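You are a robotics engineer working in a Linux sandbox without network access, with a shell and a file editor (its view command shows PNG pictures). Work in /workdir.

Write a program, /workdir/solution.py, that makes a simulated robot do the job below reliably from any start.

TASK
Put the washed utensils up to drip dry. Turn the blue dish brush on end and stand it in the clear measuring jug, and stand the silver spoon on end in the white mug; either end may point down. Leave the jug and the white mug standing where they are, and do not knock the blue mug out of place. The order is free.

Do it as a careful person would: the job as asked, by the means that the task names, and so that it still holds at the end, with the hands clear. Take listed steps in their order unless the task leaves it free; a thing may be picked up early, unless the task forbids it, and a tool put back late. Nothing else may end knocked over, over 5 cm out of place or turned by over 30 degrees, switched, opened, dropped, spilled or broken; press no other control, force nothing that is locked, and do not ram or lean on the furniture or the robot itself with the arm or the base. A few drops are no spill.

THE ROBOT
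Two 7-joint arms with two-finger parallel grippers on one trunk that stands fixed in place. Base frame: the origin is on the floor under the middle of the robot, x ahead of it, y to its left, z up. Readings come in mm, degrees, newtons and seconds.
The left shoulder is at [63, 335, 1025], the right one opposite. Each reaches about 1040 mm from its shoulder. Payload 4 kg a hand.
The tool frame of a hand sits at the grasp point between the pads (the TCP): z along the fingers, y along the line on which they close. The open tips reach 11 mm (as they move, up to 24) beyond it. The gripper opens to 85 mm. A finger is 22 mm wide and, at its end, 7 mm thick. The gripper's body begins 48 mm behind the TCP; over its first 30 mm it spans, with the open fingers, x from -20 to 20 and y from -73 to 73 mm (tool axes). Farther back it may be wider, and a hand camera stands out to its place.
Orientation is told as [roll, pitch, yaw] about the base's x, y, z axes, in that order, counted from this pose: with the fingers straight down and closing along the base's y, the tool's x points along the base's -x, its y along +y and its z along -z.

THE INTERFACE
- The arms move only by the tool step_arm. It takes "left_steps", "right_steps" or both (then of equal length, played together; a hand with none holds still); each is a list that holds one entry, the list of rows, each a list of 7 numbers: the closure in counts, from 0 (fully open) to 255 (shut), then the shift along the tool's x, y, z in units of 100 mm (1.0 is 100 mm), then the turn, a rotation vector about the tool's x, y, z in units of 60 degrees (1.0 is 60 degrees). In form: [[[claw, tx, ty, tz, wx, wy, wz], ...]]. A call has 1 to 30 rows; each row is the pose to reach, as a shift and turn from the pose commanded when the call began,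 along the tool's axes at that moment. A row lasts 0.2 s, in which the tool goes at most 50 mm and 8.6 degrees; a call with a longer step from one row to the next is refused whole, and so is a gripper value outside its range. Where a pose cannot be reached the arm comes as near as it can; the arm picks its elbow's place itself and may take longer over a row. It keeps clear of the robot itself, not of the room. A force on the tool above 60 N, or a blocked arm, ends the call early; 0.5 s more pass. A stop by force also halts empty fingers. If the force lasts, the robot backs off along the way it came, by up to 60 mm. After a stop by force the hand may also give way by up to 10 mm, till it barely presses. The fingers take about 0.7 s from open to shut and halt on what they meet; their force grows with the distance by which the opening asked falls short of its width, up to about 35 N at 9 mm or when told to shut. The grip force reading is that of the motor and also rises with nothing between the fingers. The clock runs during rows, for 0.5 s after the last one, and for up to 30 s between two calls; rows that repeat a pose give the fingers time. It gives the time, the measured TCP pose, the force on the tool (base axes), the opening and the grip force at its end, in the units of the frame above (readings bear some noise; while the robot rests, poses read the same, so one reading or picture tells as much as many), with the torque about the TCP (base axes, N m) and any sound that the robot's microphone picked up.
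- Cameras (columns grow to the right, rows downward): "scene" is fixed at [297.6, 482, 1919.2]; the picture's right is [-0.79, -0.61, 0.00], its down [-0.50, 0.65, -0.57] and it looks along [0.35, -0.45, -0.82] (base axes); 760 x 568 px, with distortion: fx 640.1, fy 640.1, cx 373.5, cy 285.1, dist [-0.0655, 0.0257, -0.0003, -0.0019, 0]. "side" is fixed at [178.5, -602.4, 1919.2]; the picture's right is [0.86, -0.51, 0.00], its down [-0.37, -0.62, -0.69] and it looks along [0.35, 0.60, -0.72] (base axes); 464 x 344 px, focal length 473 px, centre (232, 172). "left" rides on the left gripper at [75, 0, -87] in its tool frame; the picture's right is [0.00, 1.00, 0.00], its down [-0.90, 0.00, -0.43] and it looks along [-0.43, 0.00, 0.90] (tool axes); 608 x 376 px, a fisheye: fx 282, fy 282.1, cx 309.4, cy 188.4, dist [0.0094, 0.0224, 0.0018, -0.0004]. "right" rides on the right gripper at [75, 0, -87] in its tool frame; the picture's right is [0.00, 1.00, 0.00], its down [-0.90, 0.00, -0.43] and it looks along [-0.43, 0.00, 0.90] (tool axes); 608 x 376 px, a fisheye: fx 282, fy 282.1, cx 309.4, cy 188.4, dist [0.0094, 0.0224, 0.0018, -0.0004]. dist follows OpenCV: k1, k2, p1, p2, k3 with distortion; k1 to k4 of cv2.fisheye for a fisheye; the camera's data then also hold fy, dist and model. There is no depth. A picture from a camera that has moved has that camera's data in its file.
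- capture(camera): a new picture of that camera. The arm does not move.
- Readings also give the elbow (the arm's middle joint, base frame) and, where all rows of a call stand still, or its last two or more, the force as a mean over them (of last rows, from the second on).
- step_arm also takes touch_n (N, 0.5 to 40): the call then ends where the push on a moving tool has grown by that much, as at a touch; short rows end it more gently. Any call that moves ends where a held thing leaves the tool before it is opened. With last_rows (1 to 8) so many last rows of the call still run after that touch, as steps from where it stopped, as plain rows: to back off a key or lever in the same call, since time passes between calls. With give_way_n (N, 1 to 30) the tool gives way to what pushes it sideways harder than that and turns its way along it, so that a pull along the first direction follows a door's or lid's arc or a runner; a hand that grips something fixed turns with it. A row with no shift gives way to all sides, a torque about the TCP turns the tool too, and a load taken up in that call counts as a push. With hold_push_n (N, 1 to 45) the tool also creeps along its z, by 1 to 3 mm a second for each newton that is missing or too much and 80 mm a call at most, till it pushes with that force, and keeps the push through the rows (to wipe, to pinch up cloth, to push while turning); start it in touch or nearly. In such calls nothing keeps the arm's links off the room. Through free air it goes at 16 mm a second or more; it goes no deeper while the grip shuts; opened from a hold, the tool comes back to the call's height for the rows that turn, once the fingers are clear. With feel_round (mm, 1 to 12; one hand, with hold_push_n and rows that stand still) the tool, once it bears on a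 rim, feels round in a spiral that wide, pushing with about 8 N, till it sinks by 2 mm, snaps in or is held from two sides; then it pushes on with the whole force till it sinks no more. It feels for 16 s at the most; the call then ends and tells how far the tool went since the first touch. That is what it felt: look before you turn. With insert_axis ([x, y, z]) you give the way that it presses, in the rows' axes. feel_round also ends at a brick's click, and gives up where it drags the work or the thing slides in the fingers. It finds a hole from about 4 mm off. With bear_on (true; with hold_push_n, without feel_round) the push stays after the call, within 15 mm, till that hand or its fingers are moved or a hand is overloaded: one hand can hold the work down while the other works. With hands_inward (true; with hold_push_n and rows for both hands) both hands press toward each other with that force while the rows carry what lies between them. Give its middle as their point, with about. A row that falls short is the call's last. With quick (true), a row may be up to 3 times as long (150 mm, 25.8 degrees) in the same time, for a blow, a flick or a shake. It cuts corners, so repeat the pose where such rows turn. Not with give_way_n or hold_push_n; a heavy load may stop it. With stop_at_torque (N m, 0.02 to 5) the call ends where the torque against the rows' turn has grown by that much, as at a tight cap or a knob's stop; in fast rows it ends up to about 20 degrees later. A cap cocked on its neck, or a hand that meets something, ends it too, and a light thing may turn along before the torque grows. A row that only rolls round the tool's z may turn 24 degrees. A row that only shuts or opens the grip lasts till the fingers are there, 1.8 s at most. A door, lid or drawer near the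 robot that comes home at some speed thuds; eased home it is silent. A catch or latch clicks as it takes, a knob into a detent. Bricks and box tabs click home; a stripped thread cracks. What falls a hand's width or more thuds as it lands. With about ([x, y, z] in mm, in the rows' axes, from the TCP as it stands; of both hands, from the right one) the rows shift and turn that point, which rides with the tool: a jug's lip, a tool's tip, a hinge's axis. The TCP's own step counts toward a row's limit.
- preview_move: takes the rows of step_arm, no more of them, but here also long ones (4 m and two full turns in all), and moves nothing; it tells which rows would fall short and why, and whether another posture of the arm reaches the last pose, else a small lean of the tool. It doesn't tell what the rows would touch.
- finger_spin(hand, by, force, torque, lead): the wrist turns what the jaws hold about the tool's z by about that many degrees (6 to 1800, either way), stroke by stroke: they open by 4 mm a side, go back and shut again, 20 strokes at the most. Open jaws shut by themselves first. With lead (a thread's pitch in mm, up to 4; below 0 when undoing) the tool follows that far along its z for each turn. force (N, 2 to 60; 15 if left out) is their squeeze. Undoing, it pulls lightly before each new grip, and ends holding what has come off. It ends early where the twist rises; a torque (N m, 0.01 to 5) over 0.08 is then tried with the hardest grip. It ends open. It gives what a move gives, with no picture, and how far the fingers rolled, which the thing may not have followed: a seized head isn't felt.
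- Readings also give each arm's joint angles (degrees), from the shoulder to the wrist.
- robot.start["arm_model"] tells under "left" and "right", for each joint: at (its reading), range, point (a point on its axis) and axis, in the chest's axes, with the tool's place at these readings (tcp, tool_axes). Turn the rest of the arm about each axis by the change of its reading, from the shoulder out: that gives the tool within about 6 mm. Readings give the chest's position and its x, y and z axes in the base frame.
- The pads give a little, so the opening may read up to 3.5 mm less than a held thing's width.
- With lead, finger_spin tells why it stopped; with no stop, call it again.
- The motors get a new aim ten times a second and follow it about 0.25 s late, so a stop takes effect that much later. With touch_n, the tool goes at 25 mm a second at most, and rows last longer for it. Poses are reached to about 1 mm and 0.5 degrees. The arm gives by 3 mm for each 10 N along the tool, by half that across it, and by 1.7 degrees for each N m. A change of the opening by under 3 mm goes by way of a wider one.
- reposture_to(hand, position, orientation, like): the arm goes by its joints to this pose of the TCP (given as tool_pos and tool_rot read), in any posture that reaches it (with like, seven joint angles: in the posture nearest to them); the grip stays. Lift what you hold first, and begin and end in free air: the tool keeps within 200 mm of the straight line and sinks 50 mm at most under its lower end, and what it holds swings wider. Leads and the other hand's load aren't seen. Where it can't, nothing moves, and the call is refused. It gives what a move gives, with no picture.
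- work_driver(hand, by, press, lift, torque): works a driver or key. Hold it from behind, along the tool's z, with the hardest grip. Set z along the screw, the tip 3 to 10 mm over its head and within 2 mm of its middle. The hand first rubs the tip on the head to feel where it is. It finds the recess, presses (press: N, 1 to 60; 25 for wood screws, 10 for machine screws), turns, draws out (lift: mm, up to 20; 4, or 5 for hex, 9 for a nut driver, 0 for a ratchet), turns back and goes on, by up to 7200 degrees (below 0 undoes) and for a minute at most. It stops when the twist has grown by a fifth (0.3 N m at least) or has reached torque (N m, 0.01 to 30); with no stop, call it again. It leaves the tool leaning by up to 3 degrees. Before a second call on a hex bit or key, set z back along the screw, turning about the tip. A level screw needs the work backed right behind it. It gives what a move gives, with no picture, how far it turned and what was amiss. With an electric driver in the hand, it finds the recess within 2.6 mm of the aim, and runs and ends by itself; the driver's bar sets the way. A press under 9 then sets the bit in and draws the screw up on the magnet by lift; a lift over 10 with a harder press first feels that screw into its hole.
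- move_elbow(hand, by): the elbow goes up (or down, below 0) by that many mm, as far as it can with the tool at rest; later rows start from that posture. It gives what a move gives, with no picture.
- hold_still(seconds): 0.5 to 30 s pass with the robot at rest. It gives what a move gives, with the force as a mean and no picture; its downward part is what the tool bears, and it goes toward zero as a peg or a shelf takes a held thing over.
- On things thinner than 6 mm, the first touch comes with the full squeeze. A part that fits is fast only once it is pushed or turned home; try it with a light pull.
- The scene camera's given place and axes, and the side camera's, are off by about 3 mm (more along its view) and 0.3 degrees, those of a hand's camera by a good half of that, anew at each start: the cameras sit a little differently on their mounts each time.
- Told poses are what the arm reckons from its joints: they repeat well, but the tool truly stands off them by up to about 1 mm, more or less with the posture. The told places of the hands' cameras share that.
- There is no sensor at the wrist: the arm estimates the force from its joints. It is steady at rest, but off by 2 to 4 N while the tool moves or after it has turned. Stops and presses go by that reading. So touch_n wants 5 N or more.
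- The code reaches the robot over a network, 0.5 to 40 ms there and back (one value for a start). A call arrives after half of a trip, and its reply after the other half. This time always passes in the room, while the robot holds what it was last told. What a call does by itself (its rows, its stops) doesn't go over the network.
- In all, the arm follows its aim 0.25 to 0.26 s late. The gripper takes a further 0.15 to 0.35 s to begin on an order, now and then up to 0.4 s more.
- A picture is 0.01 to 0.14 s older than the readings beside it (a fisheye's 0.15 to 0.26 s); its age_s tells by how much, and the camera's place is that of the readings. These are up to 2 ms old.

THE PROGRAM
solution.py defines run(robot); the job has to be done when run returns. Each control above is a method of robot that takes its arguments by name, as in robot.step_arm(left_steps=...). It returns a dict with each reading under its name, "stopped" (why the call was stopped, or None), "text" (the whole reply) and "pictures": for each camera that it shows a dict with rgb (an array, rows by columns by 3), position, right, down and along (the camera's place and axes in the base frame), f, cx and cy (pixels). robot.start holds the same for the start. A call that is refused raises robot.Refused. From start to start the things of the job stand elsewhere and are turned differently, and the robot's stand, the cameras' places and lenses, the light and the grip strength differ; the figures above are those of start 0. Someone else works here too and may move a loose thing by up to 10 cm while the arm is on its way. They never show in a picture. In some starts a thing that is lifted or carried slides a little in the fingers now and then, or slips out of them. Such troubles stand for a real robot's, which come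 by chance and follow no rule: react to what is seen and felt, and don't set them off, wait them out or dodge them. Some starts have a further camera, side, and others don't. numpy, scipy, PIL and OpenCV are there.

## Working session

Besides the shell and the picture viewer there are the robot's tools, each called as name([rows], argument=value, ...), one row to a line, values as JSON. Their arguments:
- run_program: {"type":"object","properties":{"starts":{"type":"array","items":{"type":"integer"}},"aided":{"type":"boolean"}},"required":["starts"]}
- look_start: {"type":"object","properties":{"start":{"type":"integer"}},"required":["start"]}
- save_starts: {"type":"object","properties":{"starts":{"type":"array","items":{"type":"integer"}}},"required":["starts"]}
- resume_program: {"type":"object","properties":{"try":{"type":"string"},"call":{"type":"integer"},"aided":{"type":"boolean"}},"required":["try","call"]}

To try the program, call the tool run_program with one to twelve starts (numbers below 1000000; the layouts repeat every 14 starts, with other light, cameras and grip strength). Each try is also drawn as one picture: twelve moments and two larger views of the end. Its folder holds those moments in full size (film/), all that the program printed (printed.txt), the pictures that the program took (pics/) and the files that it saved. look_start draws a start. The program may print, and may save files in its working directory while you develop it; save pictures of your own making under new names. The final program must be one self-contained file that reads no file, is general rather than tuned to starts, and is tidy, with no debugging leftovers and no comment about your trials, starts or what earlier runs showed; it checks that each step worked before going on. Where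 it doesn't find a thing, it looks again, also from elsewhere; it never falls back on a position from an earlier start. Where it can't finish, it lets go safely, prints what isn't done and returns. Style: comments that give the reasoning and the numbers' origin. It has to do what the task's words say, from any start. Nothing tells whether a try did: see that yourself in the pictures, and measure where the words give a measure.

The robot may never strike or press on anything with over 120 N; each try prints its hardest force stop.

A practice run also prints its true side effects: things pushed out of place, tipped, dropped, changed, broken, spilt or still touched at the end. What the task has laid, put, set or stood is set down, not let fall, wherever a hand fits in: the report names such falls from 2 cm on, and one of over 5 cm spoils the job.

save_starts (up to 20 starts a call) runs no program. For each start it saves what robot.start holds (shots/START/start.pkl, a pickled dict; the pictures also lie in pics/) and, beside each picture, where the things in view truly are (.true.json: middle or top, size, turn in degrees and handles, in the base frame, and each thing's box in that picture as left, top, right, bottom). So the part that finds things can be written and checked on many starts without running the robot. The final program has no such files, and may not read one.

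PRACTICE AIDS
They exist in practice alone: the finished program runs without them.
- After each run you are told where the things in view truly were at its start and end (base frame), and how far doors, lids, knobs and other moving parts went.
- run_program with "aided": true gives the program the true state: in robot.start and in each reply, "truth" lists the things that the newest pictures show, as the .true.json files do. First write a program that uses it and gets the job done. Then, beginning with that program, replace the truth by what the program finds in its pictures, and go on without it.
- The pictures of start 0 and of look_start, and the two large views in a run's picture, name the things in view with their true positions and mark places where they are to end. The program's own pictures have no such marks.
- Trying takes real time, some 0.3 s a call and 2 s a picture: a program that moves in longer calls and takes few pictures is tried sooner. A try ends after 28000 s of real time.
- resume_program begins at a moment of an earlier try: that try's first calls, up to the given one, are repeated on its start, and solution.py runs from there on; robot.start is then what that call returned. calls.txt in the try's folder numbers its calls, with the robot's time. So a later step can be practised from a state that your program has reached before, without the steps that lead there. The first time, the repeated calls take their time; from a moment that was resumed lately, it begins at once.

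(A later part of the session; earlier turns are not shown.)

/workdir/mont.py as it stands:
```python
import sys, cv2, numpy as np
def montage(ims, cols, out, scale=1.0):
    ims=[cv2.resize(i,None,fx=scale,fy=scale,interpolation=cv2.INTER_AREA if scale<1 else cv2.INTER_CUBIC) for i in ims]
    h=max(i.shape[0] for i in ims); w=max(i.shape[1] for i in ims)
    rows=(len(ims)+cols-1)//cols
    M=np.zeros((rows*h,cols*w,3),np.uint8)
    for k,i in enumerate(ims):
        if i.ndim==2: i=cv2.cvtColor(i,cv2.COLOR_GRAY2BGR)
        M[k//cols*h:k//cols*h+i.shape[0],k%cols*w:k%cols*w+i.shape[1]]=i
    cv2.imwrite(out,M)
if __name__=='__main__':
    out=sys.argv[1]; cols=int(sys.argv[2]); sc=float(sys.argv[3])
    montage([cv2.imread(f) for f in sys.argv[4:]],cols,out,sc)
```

```bash
cd /workdir; cat src/20_arm.py src/25_view.py
```

```text
# ---------------------------------------------------------------- arms

TOOL_AT_ZERO = np.diag([-1.0, 1.0, -1.0])       # the tool's axes where roll, pitch and yaw read 0
FULL_OPENING = 85.0
TIP_REACH = 24.0                                # the most that the fingertips stand beyond the TCP
FINGER_HALF_WIDTH = 11.0
CAMERA_PLACE = np.array([75.0, 0.0, -87.0])     # the hand's camera, in the tool frame
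CAMERA_AXES = np.array([[0, 1, 0], [-0.902, 0, -0.431], [-0.431, 0, 0.902]])

# Balls (x, y, z, radius in the tool frame) that cover the hand, measured on pictures of it.
HAND_BALLS = np.array([
    [0, 24, 8, 14], [0, -24, 8, 14],                                    # fingertips, half open
    [0, 34, -24, 20], [0, -34, -24, 20], [0, 48, -64, 25], [0, -48, -64, 25],      # their links
    [0, 0, -78, 35], [0, 0, -120, 44], [0, 0, -170, 44], [0, 0, -220, 44],         # body
    [0, 0, -265, 44], [0, 0, -309, 50],                                 # wrist
    [80, 0, -99, 27], [58, 24, -150, 28], [58, -24, -150, 28], [-40, 0, -102, 28],  # camera, boxes
], float)
TIP_BALLS, FINGER_BALLS = 2, 6
LINK_RADIUS = 52.0
LINK_STATIONS = np.linspace(0, 1, 6)[:, None]
BALL_RADII = np.concatenate([HAND_BALLS[:, 3], np.full(2 * len(LINK_STATIONS), LINK_RADIUS)])


class Arm:
    """One arm: its kinematics (for whole batches of postures) and its moves."""

    def __init__(self, link, name):
        self.link, self.name = link, name
        start = link.robot.start
        model = start["arm_model"][name]
        chest, origin = np.array(start["chest axes"]).T, np.array(start["chest position"])
        self.zero = np.radians(model["at"])
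        self.low, self.high = np.radians(model["range"]).T
        self.points = np.array(model["point"]) @ chest.T + origin
        self.axes = unit(model["axis"]) @ chest.T
        self.crosses = np.cross(np.eye(3), self.axes[:, None])
        self.tcp = chest @ model["tcp"] + origin
        self.tool = Rotation.from_matrix(chest @ np.array(model["tool_axes"]).T).as_matrix()
        self.shoulder = self.points[1]
        self.claw = 0

    def read(self, what):
        return np.array(self.link.latest[f"{self.name}_{what}"], float)

    @property
    def joints(self):
        return np.radians(self.read("joint angles"))

    @property
    def pose(self):
        rot = Rotation.from_euler("xyz", self.read("tool_rot"), degrees=True).as_matrix()
        return self.read("tool_pos"), rot @ TOOL_AT_ZERO

    @property
    def opening(self):
        return float(self.read("gripper_width"))

    def forward(self, q):
        """The TCP, the tool's axes, and each joint's point and axis."""
        change = q - self.zero
        rot, shift, points, axes = np.eye(3), np.zeros(change.shape[:-1] + (3,)), [], []
        for i, cross in enumerate(self.crosses):
            points.append(rot @ self.points[i] + shift)
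            angle = change[..., i, None, None]
            rot = rot @ (np.eye(3) + np.sin(angle) * cross + (1 - np.cos(angle)) * (cross @ cross))
            axes.append(rot @ self.axes[i])
            shift = points[-1] - rot @ self.points[i]
        return rot @ self.tcp + shift, rot @ self.tool, np.stack(points, -2), np.stack(axes, -2)

    def balls(self, q):
        """The centres that go with BALL_RADII."""
        place, rot, points, _ = self.forward(q)
        shoulder, elbow, wrist = (points[..., i, None, :] for i in (1, 3, 5))
        return np.concatenate([place[..., None, :] + HAND_BALLS[:, :3] @ transposed(rot),
                               wrist + (elbow - wrist) * LINK_STATIONS,
                               elbow + (shoulder - elbow) * LINK_STATIONS], -2)

    def strain(self, q):
        """Near 0 with the joints mid-range; 1 for each joint at its end."""
        return (((2 * q - self.low - self.high) / (self.high - self.low)) ** 8).sum(-1)

    def step(self, q, place, rot, relax=0.0):
        """One least-squares step toward a pose, and the miss before it (a radian counts 300 mm).

        With relax, the arm's spare freedom raises the elbow and leaves the joints' ends.
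        """
        now, now_rot, points, axes = self.forward(q)
        miss = np.concatenate([(place - now) / 300, turn_vector(rot @ transposed(now_rot))], -1)
        size = norm(miss)
        miss *= np.minimum(1, 0.4 / (size + 1e-9))[..., None]
        columns = np.concatenate([np.cross(axes, now[..., None, :] - points) / 300, axes], -1)
        wish = np.zeros_like(q)
        if relax:
            wish -= 1.5 * relax * ((2 * q - self.low - self.high) / (self.high - self.low)) ** 5
            lever = points[..., 3:4, :] - points[..., :3, :]
            wish[..., :3] += relax * np.cross(axes[..., :3, :], lever)[..., 2] / 420
        jacobian = transposed(columns)
        rest = miss - rotate(jacobian, wish)
        change = wish + (columns @ np.linalg.solve(jacobian @ columns + 1e-3 * np.eye(6), rest[..., None]))[..., 0]
        return np.clip(q + change, self.low + 0.02, self.high - 0.02), 300 * size

    def solve(self, place, rot):
        """Elbow-up postures for a batch of poses, and by how much each misses."""
        q = np.tile(np.radians([0.0, 25, 0, 75, 0, 60, 0]), (len(place), 1))
        home = self.forward(q[0])[0]
        q[:, 0] = (bearing(place - self.shoulder) - bearing(home - self.shoulder)) * self.axes[0, 2]
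        _, guess, _, axes = self.forward(q)
        roll = turn_vector(rot @ transposed(guess))
        q[:, 6] = np.clip((roll * axes[:, 6]).sum(-1), self.low[6] + 0.3, self.high[6] - 0.3)
        for k in range(45):
            q, miss = self.step(q, place, rot, relax=0.15 if k < 36 else 0.0)
        return q, miss

    def track(self, q, places, rots):
        """The postures along tool paths (steps first), and each path's worst miss.

        The controller follows rows by the least change of its joints, so doing the same here
        tells where the elbow and the wrist will be.
        """
        q = np.broadcast_to(q, places.shape[1:-1] + (7,))
        postures, worst = [], 0.0
        for place, rot in zip(places, rots):
            for _ in range(3):
                q, miss = self.step(q, place, rot)
            postures.append(q)
            worst = np.maximum(worst, miss)
        return np.array(postures), worst

    def _rows(self, places, rots, **options):
        here, rot = self.pose
        shifts, turns = (places - here) @ rot / 100, np.degrees(turn_vector(rot.T @ rots)) / 60
        rows = [[self.claw, *shift.tolist(), *w.tolist()] for shift, w in zip(shifts, turns)]
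        return self.link.call("step_arm", **{f"{self.name}_steps": [rows]}, **options)

    def follow(self, places, rots, pace=1.0, **options):
        """Go from here along a path; pace 1 is just under a row's limit. Tells why it stopped, if it did."""
        here, rot = self.pose
        places, rots = np.concatenate([[here], places]), np.concatenate([[rot], rots])
        angles = np.degrees(norm(turn_vector(transposed(rots[:-1]) @ rots[1:])))
        effort = np.maximum(norm(np.diff(places, axis=0)) / 44, angles / 7.5) + 1e-6
        done = np.concatenate([[0], np.cumsum(effort)])
        marks = np.linspace(0, done[-1], int(np.ceil(done[-1] / pace)) + 1)[1:]
        places = np.stack([np.interp(marks, done, column) for column in places.T], -1)
        rots = Slerp(done, Rotation.from_matrix(rots))(marks).as_matrix()
        # Rows are turns from the call's first pose, so one call must stay under half a turn.
        for part in np.array_split(np.arange(len(marks)), int(np.ceil(len(marks) / min(30, 21 / pace)))):
            stopped = self._rows(places[part], rots[part], **options)["stopped"]
            if stopped:
                return stopped
            if norm(self.pose[0] - places[part[-1]]) > 12:
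                return "the arm fell short"
        return None

    def shift(self, by, pace=0.5, **options):
        here, rot = self.pose
        return self.follow([here + by], [rot], pace, **options)

    def set_opening(self, width):
        self.claw = int(round(255 * (1 - width / FULL_OPENING)))
        self.link.call("step_arm", **{f"{self.name}_steps": [[[self.claw, 0, 0, 0, 0, 0, 0]] * 2]})


class Link:
    """The robot, its arms and its newest readings."""

    def __init__(self, robot):
        self.robot, self.latest = robot, robot.start
        self.arms = [Arm(self, "left"), Arm(self, "right")]
        self.fixed_cameras = [name for name in ("scene", "side") if name in robot.start["pictures"]]

    def call(self, control, **arguments):
        self.latest = getattr(self.robot, control)(**arguments)
        return self.latest

    def other(self, arm):
        return self.arms[1 - self.arms.index(arm)]


# ---------------------------------------------------------------- pictures

def blur(image, sigma):
    return cv2.GaussianBlur(image, (0, 0), sigma)


def look_up(image, pixels):
    """An image's values at pixels; 0 off the picture."""
    count = pixels.size // 2
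    table = np.resize(pixels, (count // 1024 + 1, 1024, 2))     # OpenCV takes at most 32766 rows or columns
    values = cv2.remap(image, table, None, cv2.INTER_LINEAR).reshape((-1,) + image.shape[2:])
    return values[:count].reshape(pixels.shape[:-1] + image.shape[2:])


class View:
    """A picture, its lens, and the part of it that the robot doesn't hide."""

    def __init__(self, link, camera, picture):
        self.camera = camera
        self.eye = np.array(picture["position"], float)
        self.axes = np.array([picture["right"], picture["down"], picture["along"]], float)
        self.focal = np.array([picture["f"], picture.get("fy", picture["f"])])
        self.centre = np.array([picture["cx"], picture["cy"]])
        self.fisheye = picture.get("model") == "fisheye"
        self.dist = np.array(picture.get("dist", np.zeros(5)), float)
        # Logarithms turn light and colour cast into offsets, which differences cancel; 8 tames the grain in black.
        self.log = np.log(np.asarray(picture["rgb"], np.float32) + 8)
        self.grey = self.log.mean(-1)
        self.soft = blur(self.grey, 2.5)
        self.clear = np.ones(self.grey.shape, np.float32)
        if self.fisheye:
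            rows, columns = np.indices(self.grey.shape)
            self.clear[np.hypot(columns - self.centre[0], rows - self.centre[1]) > 1.1 * self.focal[0]] = 0
        for arm in link.arms:
            self._hide(arm)

    def _hide(self, arm):
        place, rot = arm.pose
        reach = np.interp(arm.opening, [18, 52, FULL_OPENING], [TIP_REACH, 20.5, 11.5])
        pad = arm.opening / 2
        for side in (1, -1):
            for box in ((-12, 12), (pad, pad + 10), (-28, reach + 1)), ((-21, 21), (pad + 1, 75), (-78, reach - 38)):
                self._cover(place + np.array(np.meshgrid(*box)).reshape(3, -1).T * [1, side, 1] @ rot.T)
        if arm.name == self.camera:
            self._cover(place + np.array(np.meshgrid((0, 38), (-45, 45), (-78, -69))).reshape(3, -1).T @ rot.T)
            return
        for centre, radius in zip(arm.balls(arm.joints)[FINGER_BALLS:], BALL_RADII[FINGER_BALLS:]):
            self._cover(centre + (radius + 6) * unit(np.cross(RING @ self.axes, centre - self.eye)))

    def without(self, solids):
        """This view with blue things hidden, and these convex sets of points."""
        view = copy(self)
        view.blue, view.edges, view.glint = self.blue, self.edges, self.glint
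        view.clear = self.clear * (blur(self.blue, 3) < 0.05)
        for points in solids:
            view._cover(points)
        return view

    def _cover(self, points):
        pixels = self.project(points)
        pixels = pixels[pixels[:, 0] > -1000]
        if len(pixels) > 2:
            cv2.fillConvexPoly(self.clear, cv2.convexHull(pixels.round().astype(np.int32)), 0)

    @cached_property
    def colour(self):
        """The picture with its cast taken out; most of a kitchen is grey."""
        colour = self.log - self.grey[..., None]
        return colour - np.median(colour[(self.clear > 0) & (self.grey >= np.median(self.grey))], 0)

    @cached_property
    def blue(self):
        """0 to 1; blue plastic and glaze reflect at least 1.5 times as much blue as red."""
        return np.clip((blur(self.colour[..., 2] - self.colour[..., 0], 0.7) - 0.12) / 0.3, 0, 1) * self.clear

    @cached_property
    def tint(self):
        """About 1 through the jug, whose plastic lets 2 % more green pass than red and blue.

        The weights cancel a change from warm to cool light. Black is too grainy to tell, and blue would count too.
        """
        tint = blur(self.colour @ np.float32([-0.7, 1, -0.3]), 1.2) / 0.022
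        telling = (blur(self.grey, 1.2) > np.log(60)) & (blur(self.blue, 2) < 0.04)
        return np.clip(tint, -0.4, 1.3) * telling * self.clear

    @cached_property
    def edges(self):
        """How well the picture runs along one direction at each pixel, as a vector at twice its angle.

        It is blind to which side is the brighter, as chrome needs, and speckle runs every way and averages out.
        """
        down, right = np.gradient(blur(self.grey, 0.6))
        tensor = blur(np.stack([down * down - right * right, -2 * down * right, down * down + right * right], -1), 1.3)
        grain = np.median(tensor[..., 2][self.clear > 0])
        return tensor[..., :2] / (tensor[..., 2:] + grain) * self.clear[..., None]

    @cached_property
    def unlined(self):
        """1 where no edge runs."""
        return self.clear * (norm(blur(self.edges, 2.5)) < 0.4)

    @cached_property
    def glint(self):
        """Contrast of a few pixels' size that runs in more than one direction, as in a spoon's bowl."""
        down, right = np.gradient(blur(self.grey, 1.2))
        a, b, c = (blur(product, 2.5) for product in (down * down, down * right, right * right))
        least = (a + c) / 2 - np.hypot((a - c) / 2, b)
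        return least / (least + 4 * np.median(least[self.clear > 0])) * self.clear

    def along(self, lines):
        """For each piece of polylines: how well the picture runs along it, from -1 to 1."""
        pixels = self.project(lines)
        right, down = np.moveaxis(np.diff(pixels, axis=-2), -1, 0)
        edges = look_up(self.edges, (pixels[..., 1:, :] + pixels[..., :-1, :]) / 2)
        return (edges[..., 0] * (right * right - down * down) + edges[..., 1] * 2 * right * down) / (right * right + down * down + 1)

    def project(self, points):
        """The pixels of points; far off the picture for those beyond the lens model's range."""
        x, y, z = np.moveaxis(((points - self.eye) @ self.axes.T).astype(np.float32), -1, 0)
        k = self.dist.tolist()
        if self.fisheye:
            radius = np.hypot(x, y) + 1e-6
            angle = np.arctan2(radius, z)
            square = angle * angle
            gain = angle * (1 + square * (k[0] + square * (k[1] + square * (k[2] + square * k[3])))) / radius
            x, y, outside = x * gain, y * gain, angle > 1.6
        else:
            x, y = x / np.maximum(z, 1), y / np.maximum(z, 1)
            square = x * x + y * y
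            gain = 1 + square * (k[0] + square * (k[1] + square * k[4]))
            x, y, outside = (x * gain + 2 * k[2] * x * y + k[3] * (square + 2 * x * x),
                             y * gain + k[2] * (square + 2 * y * y) + 2 * k[3] * x * y, square > 1.5)
        pixels = (np.stack([x, y], -1) * self.focal + self.centre).astype(np.float32)
        pixels[outside] = -2000
        return pixels

    def sample(self, image, points):
        return look_up(image, self.project(points))
```

```bash
cd /workdir; cat src/26_find.py src/27_counter.py
```

```text
# ---------------------------------------------------------------- fitting the things' shapes to pictures

def best_fit(score, seeds, spread, keep=12):
    """Climb from the best seeds by ever finer random steps; gives the best pose and its score."""
    rng = np.random.default_rng(0)
    values = np.concatenate([score(part) for part in np.array_split(seeds, len(seeds) // 2000 + 1)])
    best = seeds[np.argsort(-values)[:keep]]
    for step in 0.7 ** np.arange(3 + 2 * len(spread)):
        trials = best[:, None] + rng.normal(size=(len(best), 32, len(spread))) * step * np.asarray(spread)
        trials[:, 0] = best
        values = score(trials.reshape(-1, len(spread))).reshape(len(best), -1)
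        best, values = trials[np.arange(len(best)), values.argmax(1)], values.max(1)
    return best[values.argmax()], values.max()


def pooled(evidence):
    """One score from each view's (score, share seen). Hidden parts tell nothing, and little seen proves little."""
    scores, seen = np.sum(evidence, 0)
    return scores / (np.maximum(seen, min(0.35 * len(evidence), 1.2)) + 0.15)


def by_part(fit, seen, head):
    """Means over both sides of the handle, and of the head."""
    weights = np.stack([part / part.sum() for part in (~head, head)], -1)
    return (fit * seen).mean(1) @ weights, seen.mean(1) @ weights


def utensil_evidence(utensil, view, origins, axes, lying):
    x, z, half_width, half_thickness = utensil.stations.T
    spine = np.column_stack([x, 0 * x, z])
    # In the utensil's frame: the outline that its oval section shows to the eye, and a margin of two pixels or so.
    rays = rotate(transposed(axes), view.eye - origins)[:, None] - spine
    across = unit(np.cross([1.0, 0, 0], rays))
    section = np.column_stack([0 * x, half_width, half_thickness])
    flank = section * unit(section * across)
    margin = 1 + 1.5 * norm(rays)[..., None] / view.focal[0]

    def sides(offsets, middle=spine):
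        return origins[:, None, None] + np.stack([middle + offsets, middle - offsets], 1) @ transposed(axes)[:, None]

    if utensil.look == "blue":
        ends = np.outer(np.sign(x) * (np.abs(x) > 0.92 * x[-1]), [1, 0, 0])
        inside, outside = sides(0.75 * flank), sides(flank + margin * across, spine + margin * ends)
        seen = view.sample(view.clear, inside) * view.sample(view.clear, outside)
        return by_part(view.sample(view.blue, inside) - view.sample(view.blue, outside), seen, x > utensil.neck)
    # Chrome mirrors the room, so only its outline tells, and the glints in its bowl.
    bowl = x[:-1] > utensil.neck
    outline, inside = sides(flank), sides(0.5 * flank)
    fit = view.along(outline) + bowl * (view.sample(view.glint, inside)[..., 1:] - 0.35) * (1.0 if lying else 0.3)
    if lying:
        # An edge of the sink or the counter runs on through the bowl, and is brighter on one side.
        beside = view.sample(view.soft, sides(flank + 3 * (margin + 1) * across))[..., 1:]
        fit -= 0.6 * bowl * view.along(sides(0 * flank)[:, :1]) + 0.9 * np.minimum(np.abs(np.diff(beside, axis=1)), 0.5)
    seen = view.sample(view.clear, outline)
    return by_part(fit, np.minimum(seen[..., 1:], seen[..., :-1]), bowl)


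def utensil_score(utensil, views, origins, axes, lying=False):
    """The weaker of handle and head counts most, since much in a kitchen looks like one of them."""
    parts = pooled([utensil_evidence(utensil, view, origins, axes, lying) for view in views])
    return (parts.min(-1) + parts.mean(-1)) / 2


def find_lying(utensil, views, top, counter):
    """The x, y and yaw of a utensil that lies anywhere on the counter, and its score."""
    x = utensil.spine[utensil.spine[:, 2].argmax(), 0]
    heads = at_height(counter.places(6, -50), top + utensil.height(x))
    hints = pooled([(view.sample((view.blue if utensil.look == "blue" else view.glint) * view.clear, heads),
                     view.sample(view.clear, heads)) for view in views])
    likely = heads[np.argsort(-hints + 0.2 * (counter.inland(heads) < 0))[:400], :2]
    index, yaw = grid(np.arange(len(likely)), np.radians(np.arange(0, 360, 5))).T
    seeds = np.column_stack([likely[index.astype(int)] - x * heading(yaw)[:, :2], yaw])

    def score(poses):
        frames = lying_frames(poses, top)
        overhang = (counter.inland(utensil.centres(*frames)) < -10).mean(1)
        return utensil_score(utensil, views, *frames, lying=True) - 0.1 * overhang

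    return best_fit(score, seeds, (3, 3, 0.04))


def refit_lying(utensil, views, top, pose, along, across):
    """The same near a known pose: within about so many mm along and across it."""
    spread = np.array([along, across, across / 80])
    ahead = turn(pose[2] * UP)

    def score(changes):
        frames = lying_frames(pose + changes @ ahead.T, top)
        return utensil_score(utensil, views, *frames, lying=True) - 0.01 * norm(changes / spread) ** 2

    change, value = best_fit(score, np.random.default_rng(0).normal(size=(3000, 3)) * spread * 0.7, (3, 1.5, 0.02))
    return pose + ahead @ change, value


# How far a utensil may go in the fingers: along and across itself and up the pads; its roll, pitch and yaw.
HOLD_PLAY = np.array([14, 2.5, 6, 0.3, 0.17, 0.03])


def find_held(utensil, views, origin, axes, grip):
    """The origin and axes of a held utensil, near those that it should have, and its score."""
    pivot = np.array([grip, 0, utensil.height(grip)])

    def frames(changes):
        turned = axes @ turn(changes[..., 3:])
        return origin + (pivot + changes[..., :3]) @ axes.T - turned @ pivot, turned

    change, value = best_fit(
        lambda changes: utensil_score(utensil, views, *frames(changes)) - 0.012 * norm(changes / HOLD_PLAY) ** 2,
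        np.random.default_rng(0).normal(size=(3000, 6)) * HOLD_PLAY * [1, 0.5, 0.6, 0.5, 1, 0.5],
        HOLD_PLAY * [0.3, 0.6, 0.4, 0.5, 0.25, 0.6])
    return *frames(change), value


def find_standing(utensil, views, top, axis, end):
    """The origin and axes of a utensil that stands in its vessel with that end down, and its score."""
    vessel = utensil.vessel
    x, z, radius = utensil.balls[-1 if end > 0 else 0]
    reach = np.array([vessel.foot_radius - 0.6 * radius, vessel.rim_radius])

    def frames(poses):
        """poses: x and y of the lower end and of where it passes the rim, in shares of reach; its roll, times 0.3."""
        foot = at_height(axis[:2] + poses[..., :2] * reach[0], top + vessel.floor + radius)
        ahead = end * unit(foot - at_height(axis[:2] + poses[..., 2:4] * reach[1], top + vessel.height))
        left = unit(np.cross(heading(poses[..., 4] / 0.3), ahead))
        axes = np.stack([ahead, left, np.cross(ahead, left)], -1)
        return foot - axes @ [x, 0, z], axes

    def score(poses):
        # The mug hides the spoon's bowl, so only the handle counts.
        parts = pooled([utensil_evidence(utensil, view, *frames(poses), False) for view in views])
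        return parts[:, 0] - np.maximum(0, norm(poses[:, :4].reshape(-1, 2, 2)) - [1, 1.15]).sum(1)

    angle, foot, rim, roll = grid(np.radians(np.arange(0, 360, 5)), (-0.9, -0.4, 0.1), (0.7, 0.85, 1.0),
                                  np.radians(np.arange(0, 360, 60))).T
    way = heading(angle)[:, :2]
    pose, value = best_fit(score, np.column_stack([way * foot[:, None], way * rim[:, None], 0.3 * (angle + roll)]), [0.08] * 5)
    return *frames(pose), value


def vessel_solids(vessel, top, place):
    """Convex sets of points that cover a vessel at this x, y and handle direction."""
    foot = at_height(place, top)
    handle = foot + heading(place[2]) * vessel.handle[:, :1] + vessel.handle[:, 1:] * UP
    return [foot + np.concatenate([RING * (vessel.foot_radius + 5), RING * (vessel.rim_radius + 6) + (vessel.height + 3) * UP]),
            (handle[:, None] + 14 * RING).reshape(-1, 3)]


def vessel_evidence(vessel, view, feet):
    """feet are the middles of the vessel's underside."""
    rise = view.eye[2] - feet[:, 2:]
    away = bearing(feet - view.eye)[:, None]
    # Seen from the eye the rim covers a larger circle on the counter; the outline's sides touch it and the foot.
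    growth = rise / np.maximum(rise - vessel.height, 1)
    apart = norm((feet - view.eye)[:, :2])[:, None] * (growth - 1)
    side = np.arccos(np.clip((vessel.foot_radius - vessel.rim_radius * growth) / (apart + 1), -1, 1))
    wall_shows = np.clip(4 * np.sin(side[:, 0]) - 1, 0, 1)

    def points(level, angle, margin=0.0):
        radius = vessel.foot_radius + level * (vessel.rim_radius - vessel.foot_radius) + margin
        return feet[:, None] + heading(away + angle) * np.asarray(radius)[..., None] + np.asarray(level)[..., None] * vessel.height * UP

    def outline(margin, far):
        """From one end of the rim's far part down the side, round the foot and up again; then that far part."""
        down, near = np.linspace(1, 0, 4), np.linspace(1, -1, 7)[1:-1]
        return np.concatenate([points(down, side, margin), points(0.0, np.pi - (np.pi - side) * near, margin),
                               points(down[::-1], -side, margin), points(1.0, side * np.linspace(-1, 1, far + 2)[1:-1], margin)], 1)

    if vessel.look == "clear":
        inside, outside = (np.concatenate([outline(margin, 10), outline(3 * margin, 10)], 1) for margin in (-4, 4))
        seen = view.sample(view.clear, inside) * view.sample(view.clear, outside)
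        return ((view.sample(view.tint, inside) - view.sample(view.tint, outside)) * seen).mean(1), seen.mean(1)
    rim, body = points(1.0, np.linspace(0, 2 * np.pi, 21), -1.5), outline(0.0, 0)
    wall = points(np.repeat([0.3, 0.7], 3), np.pi + np.tile([-0.7, 0, 0.7], 2))
    blue = view.sample(view.blue, wall).mean(1) * (0.5 if vessel.look == "blue" else -1)
    return (0.6 * view.along(rim).mean(1) + wall_shows * (0.4 * view.along(body).mean(1) + blue),
            0.6 * view.sample(view.clear, rim).mean(1) + 0.4 * wall_shows * view.sample(view.clear, body).mean(1))


def find_vessel(vessel, views, top, places):
    """The x and y of a vessel's axis, sought from these places, and its score."""
    return best_fit(lambda at: pooled([vessel_evidence(vessel, view, at_height(at, top)) for view in views]), places, (3, 3))


def find_handle(vessel, views, top, axis):
    """The direction in which a vessel's handle points, and its lead over any other direction."""
    angles = np.radians(np.arange(0, 360, 3))
    line = at_height(axis, top) + heading(angles)[:, None] * vessel.handle[:, :1] + vessel.handle[:, 1:] * UP
    evidence = []
    for view in views:
        across = unit(np.cross(np.gradient(line, axis=1), line - view.eye))
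        if vessel.look == "clear":
            fit = view.sample(view.tint, line) - (view.sample(view.tint, line + 14 * across) + view.sample(view.tint, line - 14 * across)) / 2
        else:
            fit = (view.along(line + 5 * across) + view.along(line - 5 * across)) / 2
        evidence.append((fit.mean(1), view.sample(view.clear, line).mean(1)))
    scores = pooled(evidence)
    best = scores.argmax()
    return angles[best], scores[best] - scores[np.cos(angles - angles[best]) < 0.9].max()


# ---------------------------------------------------------------- the counter

CELL = 2.0              # the size of the counter's speckles


def speckle(view, plane):
    """The fine grain that a view shows on a level grid, scaled to the same strength everywhere."""
    grey = view.sample(view.grey, plane)
    grain = blur(grey, 0.9) - blur(grey, 3)
    return grain / np.sqrt(blur(grain * grain, 4) + 1e-5) * (view.sample(view.unlined, plane) > 0.99)


def level_grid(middle, half_size, z):
    steps = np.arange(-half_size, half_size, CELL)
    return at_height(grid(steps, steps) + middle[:2], z).reshape(len(steps), len(steps), 3)


def measure_top(views, middle):
    """The height at which the views' speckles agree best, within 70 mm of middle's."""
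    heights, agreement = middle[2] + np.arange(-70, 71, 2.0), []
    for z in heights:
        grains = np.array([speckle(view, level_grid(middle, 200, z)) for view in views])
        agreement.append((grains.sum(0) ** 2 - (grains ** 2).sum(0)).mean())
    return heights[np.argmax(ndimage.gaussian_filter1d(agreement, 1.0))]


def depth_in(mask):
    return cv2.distanceTransform(np.pad(mask, 1).astype(np.uint8), cv2.DIST_L2, 5)[1:-1, 1:-1] * CELL


def rounded(mask, radius):
    """The part of a mask that discs of this radius can cover."""
    return cv2.distanceTransform((depth_in(mask) < radius).astype(np.uint8), cv2.DIST_L2, 5) * CELL <= radius


class Counter:
    """A map of the worktop without its sink: it is where the views show the same speckles."""

    def __init__(self, views, middle):
        self.plane = level_grid(middle, 620, middle[2])
        # The cameras disagree by up to 4 mm, so shifts of two cells are allowed.
        match = np.zeros(self.plane.shape[:2], np.float32)
        for (eye, a), (other_eye, b) in combinations([(view.eye, speckle(view, self.plane)) for view in views], 2):
            for shift in grid(range(-2, 3), range(-2, 3)) if norm(eye - other_eye) > 120 else ():
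                match = np.maximum(match, cv2.blur(a * np.roll(b, shift, (0, 1)), (17, 17)))
        parts, _ = ndimage.label(rounded(match > 0.5, 12))
        sizes = np.bincount(parts.ravel()) * CELL ** 2
        bare = (parts > 0) & (sizes[parts] > 3000)
        if not bare.any():
            raise Setback("the counter was not found")
        hull = np.zeros(bare.shape, np.uint8)
        cv2.fillConvexPoly(hull, cv2.convexHull(np.argwhere(bare)[:, ::-1].astype(np.int32)), 1)
        # Gaps as small as the utensils and mugs are counter; the sink is not.
        gaps = (hull > 0) & ~bare
        counter = (hull > 0) & ~ndimage.binary_propagation(depth_in(gaps) > 85, mask=rounded(gaps, 65))
        self.depth = depth_in(counter) - cv2.distanceTransform((~counter).astype(np.uint8), cv2.DIST_L2, 5) * CELL
        self.bare = bare

    def inland(self, points):
        """How far points lie inside the counter's edge; below 0 outside."""
        index = np.clip(((points[..., :2] - self.plane[0, 0, :2]) / CELL).astype(int), 0, len(self.plane) - 1)
        return self.depth[index[..., 0], index[..., 1]]

    def places(self, pitch, inland):
        step = round(pitch / CELL)
        return self.plane[::step, ::step, :2][self.depth[::step, ::step] > inland]
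```

```bash
cd /workdir; cat src/30_room.py src/40_plan.py
```

```text
# ---------------------------------------------------------------- room and free moves

class Room:
    """What the arms must keep clear of: the counter, upright cylinders on it, a fence, each other."""

    def __init__(self, link, top):
        self.link, self.top = link, top
        self.posts = {}                     # name: rows of x, y, radius, height over the counter
        self.fence = np.zeros((0, 3))       # outward normal and offset of each side
        self.edges = np.zeros((0, 3))       # the same for the counter's bare part
        self.unseen_height = 0.0            # kept free over the whole counter while it is unexplored

    def gaps(self, centres, radii, skip=()):
        """Each ball's distance from the posts and the fence."""
        gap = np.full(centres.shape[:-1], 500.0)
        for name, posts in self.posts.items():
            for x, y, radius, height in posts if name not in skip else ():
                out = np.hypot(centres[..., 0] - x, centres[..., 1] - y) - radius
                over = centres[..., 2] - self.top - height
                gap = np.minimum(gap, np.where((out > 0) & (over > 0), np.hypot(out, over), np.maximum(out, over)))
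        if len(self.fence):
            gap = np.minimum(gap, -(centres[..., :2] @ self.fence[:, :2].T + self.fence[:, 2]).max(-1))
        return gap - radii

    def beyond_counter(self, points):
        """How far points lie outside the part of the counter that a falling thing would stay on."""
        if not len(self.edges):
            return np.zeros(points.shape[:-1])
        return np.maximum(0, 50 + (points[..., :2] @ self.edges[:, :2].T + self.edges[:, 2]).max(-1))

    def arm_gap(self, arm, q, skip=(), tips_down=False, tips_in=None, alone=False):
        """The least clearance of an arm in each posture.

        The fingertips may reach the counter with tips_down, and come near the vessel named by tips_in.
        """
        centres = arm.balls(q)
        gaps = self.gaps(centres, BALL_RADII, skip)
        if tips_in:
            gaps[..., :TIP_BALLS] = self.gaps(centres[..., :TIP_BALLS, :], BALL_RADII[:TIP_BALLS], skip + (tips_in,))
        over = centres[..., 2] - self.top - BALL_RADII
        over[..., :len(HAND_BALLS)] -= self.unseen_height
        if tips_down:
            over[..., :TIP_BALLS] = np.inf
        gap = np.minimum(gaps, over).min(-1)
        if alone:
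            return gap
        # The controller keeps a berth of its own between the arms: 50 mm more stays out of it.
        other = self.link.other(arm)
        for centre, radius in zip(other.balls(other.joints), BALL_RADII):
            gap = np.minimum(gap, (norm(centres - centre) - BALL_RADII).min(-1) - radius - 50)
        return gap


ROUTE_GAP = 22.0        # covers the corners that the lagging arm cuts and the error of what was seen
WORK_GAP = 6.0          # the same for slow, straight moves
REACH_MISS = 3.0


@dataclass
class Route:
    places: np.ndarray
    rots: np.ndarray
    end: np.ndarray         # the posture that the arm really arrives in
    cost: float


def plan_route(room, arm, start, goal, load=None, skip=(), alone=False):
    """The cheapest clear Route between two postures, straight in the joints or by way of others, or None.

    load holds the balls (x, y, z, radius in the tool frame) of what the hand carries.
    """
    ends = np.array([start, goal])
    places, rots = arm.forward(ends)[:2]
    # Lifting is tried with the tool drawn toward the shoulder too, since the arm reaches less far up there.
    lifts = [height * UP + inward * unit((arm.shoulder - places) * [1, 1, 0])
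             for height, inward in ((0, 0), (60, 0), (120, 30), (200, 80))]
    raised = np.tile(ends, (len(lifts), 1, 1))
    for _ in range(12):
        raised = arm.step(raised, places + np.array(lifts), rots)[0]
    ways = [(u, v) for u in raised[:, 0] for v in raised[:3, 1]]
    for swerve in np.random.default_rng(0).normal(0, 0.25, (24, 7)):
        u, v = raised[len(ways) % 3 + 1, 0], raised[len(ways) % 2, 1]
        middle = np.clip((u + v) / 2 + swerve - [0, 0.15, 0, 0, 0, 0, 0], arm.low + 0.1, arm.high - 0.1)
        ways += [(u, middle), (middle, v)]
    corners = np.array([(start, u, v, goal) for u, v in ways])
    lengths = np.cumsum(norm(np.diff(corners, axis=1, prepend=corners[:, :1])) + 1e-6, 1)
    paths = np.array([[np.interp(np.linspace(0, 1, 49)[1:] * length[-1], length, joint) for joint in way.T]
                      for way, length in zip(corners, lengths)]).transpose(2, 0, 1)
    places, rots = arm.forward(paths)[:2]
    postures, miss = arm.track(start, places, rots)
    postures = np.concatenate([np.broadcast_to(start, postures[:1].shape), postures])
    all_places, all_rots = arm.forward(postures)[:2]
    gaps = room.arm_gap(arm, postures, skip, alone=alone)
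    cost = 0.5 * lengths[:, -1] + arm.strain(postures).max(0) + arm.strain(postures[-1])
    if load is not None:
        centres = all_places[:, :, None] + load[:, :3] @ transposed(all_rots)
        over = centres[..., 2] - room.top - load[:, 3]
        gaps = np.minimum(gaps, np.minimum(room.gaps(centres, load[:, 3], skip), over).min(-1))
        # Should it slip, it had better fall from low down, and onto the counter.
        cost += room.beyond_counter(centres.mean(-2)).max(0) / 15 + over.mean(-1).max(0) / 100
    # A tight place at either end may be left or entered, as long as the way there is no tighter.
    needed = np.minimum(gaps[0] + norm(all_places - all_places[0]) / 8,
                        np.maximum(gaps[-1], WORK_GAP) + norm(all_places - all_places[-1]) / 8)
    cost += np.maximum(0, 50 - gaps).mean(0) / 10
    cost[(miss > REACH_MISS) | (gaps < np.minimum(ROUTE_GAP, needed - 2)).any(0)] = np.inf
    best = np.argmin(cost)
    return Route(places[:, best], rots[:, best], postures[-1, best], cost[best]) if np.isfinite(cost[best]) else None


def camera_poses(eyes, target, upward):
    """Tool poses from which the hand's camera looks at a point, the picture's top toward upward."""
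    along = unit(target - eyes)
    right = unit(np.cross(along, upward))
    rots = np.stack([right, np.cross(along, right), along], -1) @ CAMERA_AXES
    rots = Rotation.from_matrix(rots).as_matrix()
    return eyes - rots @ CAMERA_PLACE, rots


def plan_view(room, arm, target, distance, turned=0.0, alone=True):
    """Postures from which an arm's camera sees a point well, the best first, each with its cost.

    The best eye is steep over the point and on the shoulder's side of it, swung round by turned.
    """
    outward = bearing(target - arm.shoulder)
    swing, tilt, stretch, roll = (v.ravel() for v in np.meshgrid(
        np.radians(np.arange(-90, 91, 30)), np.radians([12, 25, 38, 52]), [1, 1.25, 1.6, 2.1], np.radians([-30, 0, 30])))
    rays = heading(outward + swing) * np.sin(tilt)[:, None] - np.cos(tilt)[:, None] * UP
    eyes = target - rays * distance * stretch[:, None]
    q, miss = arm.solve(*camera_poses(eyes, target, heading(outward + swing / 2 + roll) + 0.5 * UP))
    gap = room.arm_gap(arm, q, alone=alone)
    cost = (4 * (stretch - 1) + 2 * np.abs(tilt - 0.35) + 0.8 * np.abs(swing - turned) + 0.4 * np.abs(roll)
            + 3 * arm.strain(q) + np.maximum(0, 60 - gap) / 20)
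    cost[(miss > 1) | (gap < ROUTE_GAP + 5)] = np.inf
    return [(cost[i], arm, q[i]) for i in np.argsort(cost)[:6] if np.isfinite(cost[i])]


# ---------------------------------------------------------------- planning a pick and a stand

GRIP_OPENING = 42.0     # 10 mm to spare on each side of the brush's handle
POISE = 55.0            # the hand waits this far over its grip for a last look
HOVER = 28.0            # the lower end waits this far over the rim
LIFT = 35.0


@dataclass
class Hold:
    """How a utensil lies in the tool frame. The arrays may have leading axes, for many candidates."""
    origin: np.ndarray
    axes: np.ndarray
    grip: np.ndarray        # x of the grip on the utensil
    end: np.ndarray

    def pick(self, index):
        return Hold(self.origin[index], self.axes[index], self.grip[index], self.end[index])

    def point(self, x, z):
        return self.origin + self.axes[..., 0] * np.asarray(x)[..., None] + self.axes[..., 2] * np.asarray(z)[..., None]

    def balls(self, utensil):
        return np.stack([self.point(x, z) for x, z, _ in utensil.balls], -2)

    def tip(self, utensil):
        """The middle of the lower end, and the direction to it from the grip."""
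        x, z, radius = np.moveaxis(utensil.balls[np.where(self.end > 0, -1, 0)], -1, 0)
        tip = self.point(x + self.end * radius, z)
        return tip, unit(tip - self.point(self.grip, utensil.height(self.grip)))


def grip_poses(utensil, lying, top, grip, end, tilt, side):
    """Tool poses that take a lying utensil across its handle, and the holds they give.

    side is 1 with the hand's camera toward the end that will go down, else -1.
    """
    ahead = heading(lying[2])
    axes = np.stack([ahead, np.cross(UP, ahead), UP], -1)
    origin = np.array([lying[0], lying[1], top])
    cos, sin = np.cos(tilt)[:, None], np.sin(tilt)[:, None]
    forward = end[:, None] * ahead
    z = sin * forward - cos * UP
    x = side[:, None] * (cos * forward + sin * UP)
    rots = np.stack([x, np.cross(z, x), z], -1)
    height = utensil.height(grip)[:, None]
    # The fingers' lowest corner ends just over the counter, but the handle stays within the pads.
    tcp_height = np.maximum(utensil.fingertip_height + TIP_REACH * cos + FINGER_HALF_WIDTH * np.abs(sin), height)
    places = origin + grip[:, None] * ahead + height * UP - z * (tcp_height - height) / cos
    return places, rots, Hold(rotate(transposed(rots), origin - places), transposed(rots) @ axes, grip, end)


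def hover_poses(utensil, hold, azimuth, rim_middle):
    """Tool poses with the utensil upright over the rim and the fingers pointing along azimuth."""
    tip, down = hold.tip(utensil)
    ahead = unit(UP - down * down[..., 2:])         # the tool's z, square to the utensil
    away = heading(azimuth)
    rots = (np.stack([away, np.cross(-UP, away), np.broadcast_to(-UP, away.shape)], -1)
            @ np.stack([ahead, np.cross(down, ahead), down], -2))
    # The lower end stands a little to the hand's side, so that the utensil can lean well the other way.
    return rim_middle + HOVER * UP - utensil.offset * away - rotate(rots, tip), rots


def lean_path(utensil, hold, place, rot):
    """Tip a standing utensil away from the hand, its lower end staying where it is."""
    foot = np.take_along_axis(hold.balls(utensil), np.where(hold.end > 0, -1, 0)[:, None, None], 1)[:, 0]
    hinge = unit(np.cross(UP, rot[..., 2]))
    rots = turn(hinge * utensil.lean * np.linspace(0, 1, 4)[1:, None, None]) @ rot
    return place + rotate(rot, foot) - rotate(rots, foot), rots


def back_off_path(place, rot):
    """Draw the open fingers off the utensil, then rise."""
    return np.stack([place - 35 * rot[..., 2], place - 70 * rot[..., 2] + 25 * UP]), np.stack([rot, rot])


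def stand_cost(room, arm, utensil, hold, q):
    """What it costs to go down from hovering postures, lean and back off; infinite where it can't be done."""
    vessel = utensil.vessel
    place, rot = arm.forward(q)[:2]
    down = place - np.linspace(0, HOVER + vessel.height - vessel.floor, 6)[:, None, None] * UP, np.stack([rot] * 6)
    lean = lean_path(utensil, hold, down[0][-1], rot)
    back = back_off_path(lean[0][-1], lean[1][-1])
    postures, miss = arm.track(q, *(np.concatenate(parts) for parts in zip(down, lean, back)))
    gaps = room.arm_gap(arm, postures, skip=(utensil.name,), tips_in=vessel.name, alone=True).min(0)
    # A nearly straight elbow leaves nothing in hand for corrections.
    cost = 3 * arm.strain(postures).max(0) + np.maximum(0, 30 - gaps) / 8
    return np.where((miss < REACH_MISS) & (gaps > WORK_GAP), cost, np.inf)


def hover_choices(room, arm, utensil, vessel_at, holds, starts):
    """For a batch of holds and postures: the hovering posture from each side, and its cost."""
    outward = bearing(vessel_at[:2] - arm.shoulder[:2])
    azimuths = outward + np.radians(np.arange(-120, 121, 10))
    index = np.repeat(np.arange(len(starts)), len(azimuths))
    rim_middle = np.array([*vessel_at[:2], room.top + utensil.vessel.height])
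    q, miss = arm.solve(*hover_poses(utensil, holds.pick(index), np.tile(azimuths, len(starts)), rim_middle))
    cost = stand_cost(room, arm, utensil, holds.pick(index), q) + 0.5 * norm(q - starts[index])
    cost[miss > 1] = np.inf
    return q.reshape(len(starts), -1, 7), cost.reshape(len(starts), -1)


def plan_carry(room, arm, utensil, vessel_at, hold, start, alone=False):
    """A Route to a hover from which the held utensil can be stood, or None. hold is a batch of one."""
    (goals,), (costs,) = hover_choices(room, arm, utensil, vessel_at, hold, start[None])
    load = np.column_stack([hold.balls(utensil)[0], utensil.balls[:, 2]])
    routes = []
    for i in np.argsort(costs)[:6]:
        if np.isinf(costs[i]) or len(routes) == 2:
            break
        route = plan_route(room, arm, start, goals[i], load, skip=(utensil.name,), alone=alone)
        if route:
            route.cost += stand_cost(room, arm, utensil, hold, route.end[None])[0]
            routes += [route] if np.isfinite(route.cost) else []
    return min(routes, key=lambda route: route.cost, default=None)


def plan_picks(room, utensil, lying, vessel_at):
    """Ways to take the utensil from which it can also be stood, the best first: cost, arm, grip, posture."""
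    grips = np.array([(grip, end, np.radians(tilt), side, cost + 0.3 * rank)
                      for grip, end, cost in utensil.grips
                      for rank, tilt in enumerate(utensil.tilts) for side in (1, -1)])
    places, rots, holds = grip_poses(utensil, lying, room.top, *grips[:, :4].T)
    found = []
    for arm in room.link.arms:
        poised, miss = arm.solve(places + POISE * UP, rots)
        way = places + np.array([POISE, LIFT, 15, -4, LIFT])[:, None, None] * UP
        postures, track_miss = arm.track(poised, way, np.stack([rots] * len(way)))
        gaps = room.arm_gap(arm, postures, skip=(utensil.name,), tips_down=True, alone=True).min(0)
        good = np.flatnonzero((np.maximum(miss, track_miss) < REACH_MISS) & (gaps > WORK_GAP))
        if len(good):
            costs = hover_choices(room, arm, utensil, vessel_at, holds.pick(good), postures[-1, good])[1].min(1)
            costs += (grips[:, 4] + np.maximum(0, 30 - gaps) / 8 + 3 * arm.strain(postures).max(0))[good]
            found += [(cost, arm, grips[i, :4], poised[i], holds.pick([i]), postures[-1, i])
                      for cost, i in zip(costs, good) if np.isfinite(cost)]
    return sorted(found, key=lambda way: way[0])
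```

```bash
cd /workdir; cat dev_aided.py; cat lib.py; cat t3.py; cat par.sh rep.sh
```

```text
import pickle
def run(robot):
    link=Link(robot); room=Room(link,910); out=[]; truth={}; busy=[None]; prev=[0]
    def upd(r):
        for t in r.get('truth',[]):
            n=t['name']
            if n=='mug':
                k=[m for m in ('white mug','blue mug') if m in truth]
                if len(k)<2:
                    ms=[x for x in r['truth'] if x['name']=='mug']; sp=[x for x in r['truth'] if x['name']=='spoon'][0]
                    ms.sort(key=lambda m:norm(np.array(m['centre'])-sp['centre'])); truth['white mug'],truth['blue mug']=ms[0],ms[-1]; continue
                n=min(k,key=lambda m:norm(np.array(truth[m]['centre'])-t['centre']))
            if n in truth and n in('dish brush','spoon','white mug','blue mug','measuring jug','kettle') and n!=busy[0] and norm(np.array(t['centre'])-truth[n]['centre'])>6: print('MOVED',n,truth[n]['centre'],t['centre'],link.latest['time'],out[-1]['tag'] if out else '')
            truth[n]=t
        for v,o in ((JUG,15),(WHITE_MUG,19),(BLUE_MUG,19)):
            t=truth[v.name]; h=heading(np.radians(t['yaw'])); c=np.array(t['centre'])-o*h; t['axis_at']=c
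            room.posts[v.name]=[(*c[:2],v.rim_radius,v.height),(*(c+h*v.handle_out)[:2],18,v.handle_top)]
        if 'kettle' in truth:
            t=truth['kettle']; c=np.array(t['centre'])-28*heading(np.radians(t['yaw'])); room.posts['kettle']=[(*c[:2],125,245)]
    upd(robot.start)
    def snap(tag,cams):
        link.call('hold_still',seconds=.5); pics={}
        for c in cams:
            r=robot.capture(camera=c); upd(r); pics[c]=r['pictures'][c]
        out.append(dict(tag=tag,pics=pics,truth={k:dict(v) for k,v in truth.items()},latest={k:v for k,v in link.latest.items() if k not in('pictures','truth')}))
    def travel(arm,q):
        r=plan_route(room,arm,arm.joints,q)
        if r is None: return False
        st=arm.follow(r.places,r.rots)
        if st or np.abs(r.end-arm.joints).max()>.2: print('travel',st,np.degrees(r.end).round(),np.degrees(arm.joints).round())
        return True
    aim=np.mean([truth[n]['centre'] for n in ('dish brush','blue mug','measuring jug')],0); aim[2]=910
    def park(arm):
        eye=arm.shoulder+[330,np.sign(arm.shoulder[1])*50,400]
        p,R=camera_poses(eye[None],eye+(aim-eye)*[.45,.45,1],np.array([1.,0,.5])); q,m=arm.solve(p,R)
        if norm(arm.pose[0]-p[0])>30 and not travel(arm,q[0]): print('no park',arm.name,m)
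    def peek(target,dist,arms=None,turned=0):
        for c,arm,q in sorted([w for a in arms or link.arms for w in plan_view(room,a,np.array(target,float),dist,turned,arms is None)],key=lambda w:w[0]):
            if arms is None: park(link.other(arm))
            if travel(arm,q): return arm
        print('no peek')
    def pose_of(u):
        t=truth[u.name]; return np.array([*t['centre'][:2],np.radians(t['yaw'])])
    def inhand(arm,u,tag):
        t=truth[u.name]; p,R=arm.pose; c=(np.array(t['centre'])-p)@R
        if tag=='grip' or norm(c-prev[0])>3.5: print('  ',tag,'t',link.latest['time'],'w',arm.opening,'c',c.round(),'h',((np.array(t['handles'][0])-p)@R).round(),'tilt',t['tilt'])
        prev[0]=c
    allc=['left','right']+link.fixed_cameras
    room.unseen_height=255
    for a in link.arms: park(a)
    snap('park',['left','right'])
    for a in link.arms:
        for tn in (-.8,.8):
            if peek(aim,470,[a],tn): snap('survey',[a.name])
        park(a)
    room.unseen_height=0
    try:
      for u in (BRUSH,SPOON):
        a=peek([*truth[u.vessel.name]['axis_at'][:2],910+u.vessel.height/2],300); snap('close '+u.vessel.name,[a.name])
        for attempt in range(4):
            a=peek([*pose_of(u)[:2],910],280); snap('close '+u.name,[a.name])
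            if truth[u.name]['centre'][2]<905 or truth[u.name]['tilt']>30: print('lost',truth[u.name]); break
            lying=pose_of(u); ways=plan_picks(room,u,lying,truth[u.vessel.name]['axis_at'])
            print(u.name,[(round(float(c),1),a.name[0],int(o[0]),round(np.degrees(o[2])),int(o[3])) for c,a,o,q,h,ql in ways[:1]])
            for c,arm,o,q,h,ql in ways:
                if plan_carry(room,arm,u,truth[u.vessel.name]['axis_at'],h,ql,True) is None: continue
                park(link.other(arm))
                if travel(arm,q): break
            else: print('no way'); break
            snap('poise '+u.name,[arm.name,'scene'])
            if norm(pose_of(u)[:2]-lying[:2])>8: print('moved'); continue
            busy[0]=u.name; P,R,hold=grip_poses(u,lying,910,*o[:,None])
            arm.set_opening(GRIP_OPENING); arm.follow(P+12*UP,R,.4)
            st=arm.shift(-(P[0,2]-910+12-14)*UP,.06,touch_n=5); z=arm.pose[0][2]
            low=(TIP_REACH-2)*np.cos(o[2])+11*abs(np.sin(o[2])); print('touch top',z-low) if abs(z-low-910)>1 else 0
            arm.shift((P[0,2]-910-low)*UP); arm.set_opening(0); snap('grip '+u.name,[arm.name]); inhand(arm,u,'grip')
            st=arm.shift(LIFT*UP,.3); st and print('lift',st); snap('lift '+u.name,[arm.name]); inhand(arm,u,'lift')
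            if arm.opening<3: arm.set_opening(85); arm.shift(60*UP); continue
            va=truth[u.vessel.name]['axis_at']; p,R=arm.pose
            route=plan_carry(room,arm,u,va,hold,arm.joints)
            if route is None: print('no carry'); return
            rim=np.array([*va[:2],910+u.vessel.height])
            st=arm.follow(route.places,route.rots,.7); st and print('carry',st[:200])
            snap('hover0 '+u.name,[arm.name]); inhand(arm,u,'hover0')
            if st or arm.opening<3: arm.set_opening(85); arm.shift(30*UP); continue
            peek(rim,330,[link.other(arm)])
            snap('hover '+u.name,allc); inhand(arm,u,'hover')
            v2=truth[u.vessel.name]['axis_at']
            if norm(v2-va)>4: print('vessel moved'); arm.shift((v2-va)*[1,1,0])
            d=HOVER+u.vessel.height-u.vessel.floor; z0=arm.pose[0][2]
            st=arm.shift(-(d+15)*UP,.12,touch_n=5); print('down %.1f'%(z0-arm.pose[0][2]-d),bool(st))
            snap('down '+u.name,[link.other(arm).name]); inhand(arm,u,'down')
            p,R=arm.pose; P,Rs=lean_path(u,hold,p[None]+2*UP,R[None]); st=arm.follow(P[:,0],Rs[:,0],.4); st and print('lean',st)
            snap('lean '+u.name,[link.other(arm).name]); inhand(arm,u,'lean')
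            arm.set_opening(GRIP_OPENING); st=arm.follow(*back_off_path(*arm.pose),.4); st and print('back',st); arm.set_opening(85)
            room.posts[u.name]=[(*v2[:2],u.vessel.rim_radius+45,2*u.half_length)]
            park(arm); snap('end '+u.name,allc); print(truth[u.name]['centre'],truth[u.name]['tilt']); park(link.other(arm)); break
    finally:
        pickle.dump(out,open('data.pkl','wb'))
import pickle,glob,time,sys
from mont import montage
for f in sorted(glob.glob('src/*.py')):
    if not f.startswith('src/9'): exec(compile(open(f).read(),f,'exec'))
class Rb: start=pickle.load(open('shots/0/start.pkl','rb'))
LINK=Link(Rb)
def runs(pat='runs/01[2-4]_start*/data.pkl',only=None):
    for f in sorted(glob.glob(pat),key=lambda f:int(f.split('start')[1].split('/')[0])):
        n=int(f.split('start')[1].split('/')[0])
        if only is None or n in only: yield n,pickle.load(open(f,'rb'))
def views(s,cams=None):
    LINK.latest=s['latest']; out=[]
    for c,p in s['pics'].items():
        if cams is None or c in cams:
            v=View(LINK,c,p); v.rgb=p['rgb']; out.append(v)
    return out
def g8(a,lo,hi): return np.clip((a-lo)/(hi-lo)*255,0,255).astype(np.uint8)
HANDS=('left','right')
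import pickle,time,json,glob
exec(open('solution.py').read())
for i in range(14):
    class Rb: start=pickle.load(open(f'shots/{i}/start.pkl','rb'))
    link=Link(Rb); room=Room(link,910); T=json.load(open(f'shots/{i}/pics/000_scene.true.json'))['things']
    truth={t['name']:t for t in T}; ms=sorted([x for x in T if x['name']=='mug'],key=lambda m:norm(np.array(m['centre'])-truth['spoon']['centre'])); truth['white mug'],truth['blue mug']=ms
    for v,o in ((JUG,15),(WHITE_MUG,19),(BLUE_MUG,19)):
        t=truth[v.name]; h=heading(np.radians(t['yaw'])); c=np.array(t['centre'])-o*h; t['axis_at']=c
        room.posts[v.name]=[(*c[:2],v.rim_radius,v.height),(*(c+h*v.handle_out)[:2],18,v.handle_top)]
    room.posts['kettle']=[(352,590,125,245)] if i==9 else [(890,220,125,245)]
    for u in (BRUSH,SPOON):
        t0=time.time(); t=truth[u.name]; ways=plan_picks(room,u,np.array([*t['centre'][:2],np.radians(t['yaw'])]),truth[u.vessel.name]['axis_at'])
        print(i,u.name[:5],'%.1fs'%(time.time()-t0),len(ways),*[f'{c:.1f}{a.name[0]}e{int(o[1])}t{np.degrees(o[2]):.0f}s{int(o[3])}/{getattr(plan_carry(room,a,u,truth[u.vessel.name]["axis_at"],h,ql,True),"cost",99):.1f}' for c,a,o,q,h,ql in ways[:5]],'%.1fs'%(time.time()-t0))
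export OMP_NUM_THREADS=1 OPENBLAS_NUM_THREADS=1; (timeout 570 python3 $1 "range(22)" > v/o1 2>&1 &  timeout 570 python3 $1 "range(22,9999)" > v/o2 2>&1; wait); cat v/o1 v/o2
for d in runs/$1_start*; do echo "== $d"; cat $d/printed.txt | cut -c1-${2:-220}; done
```

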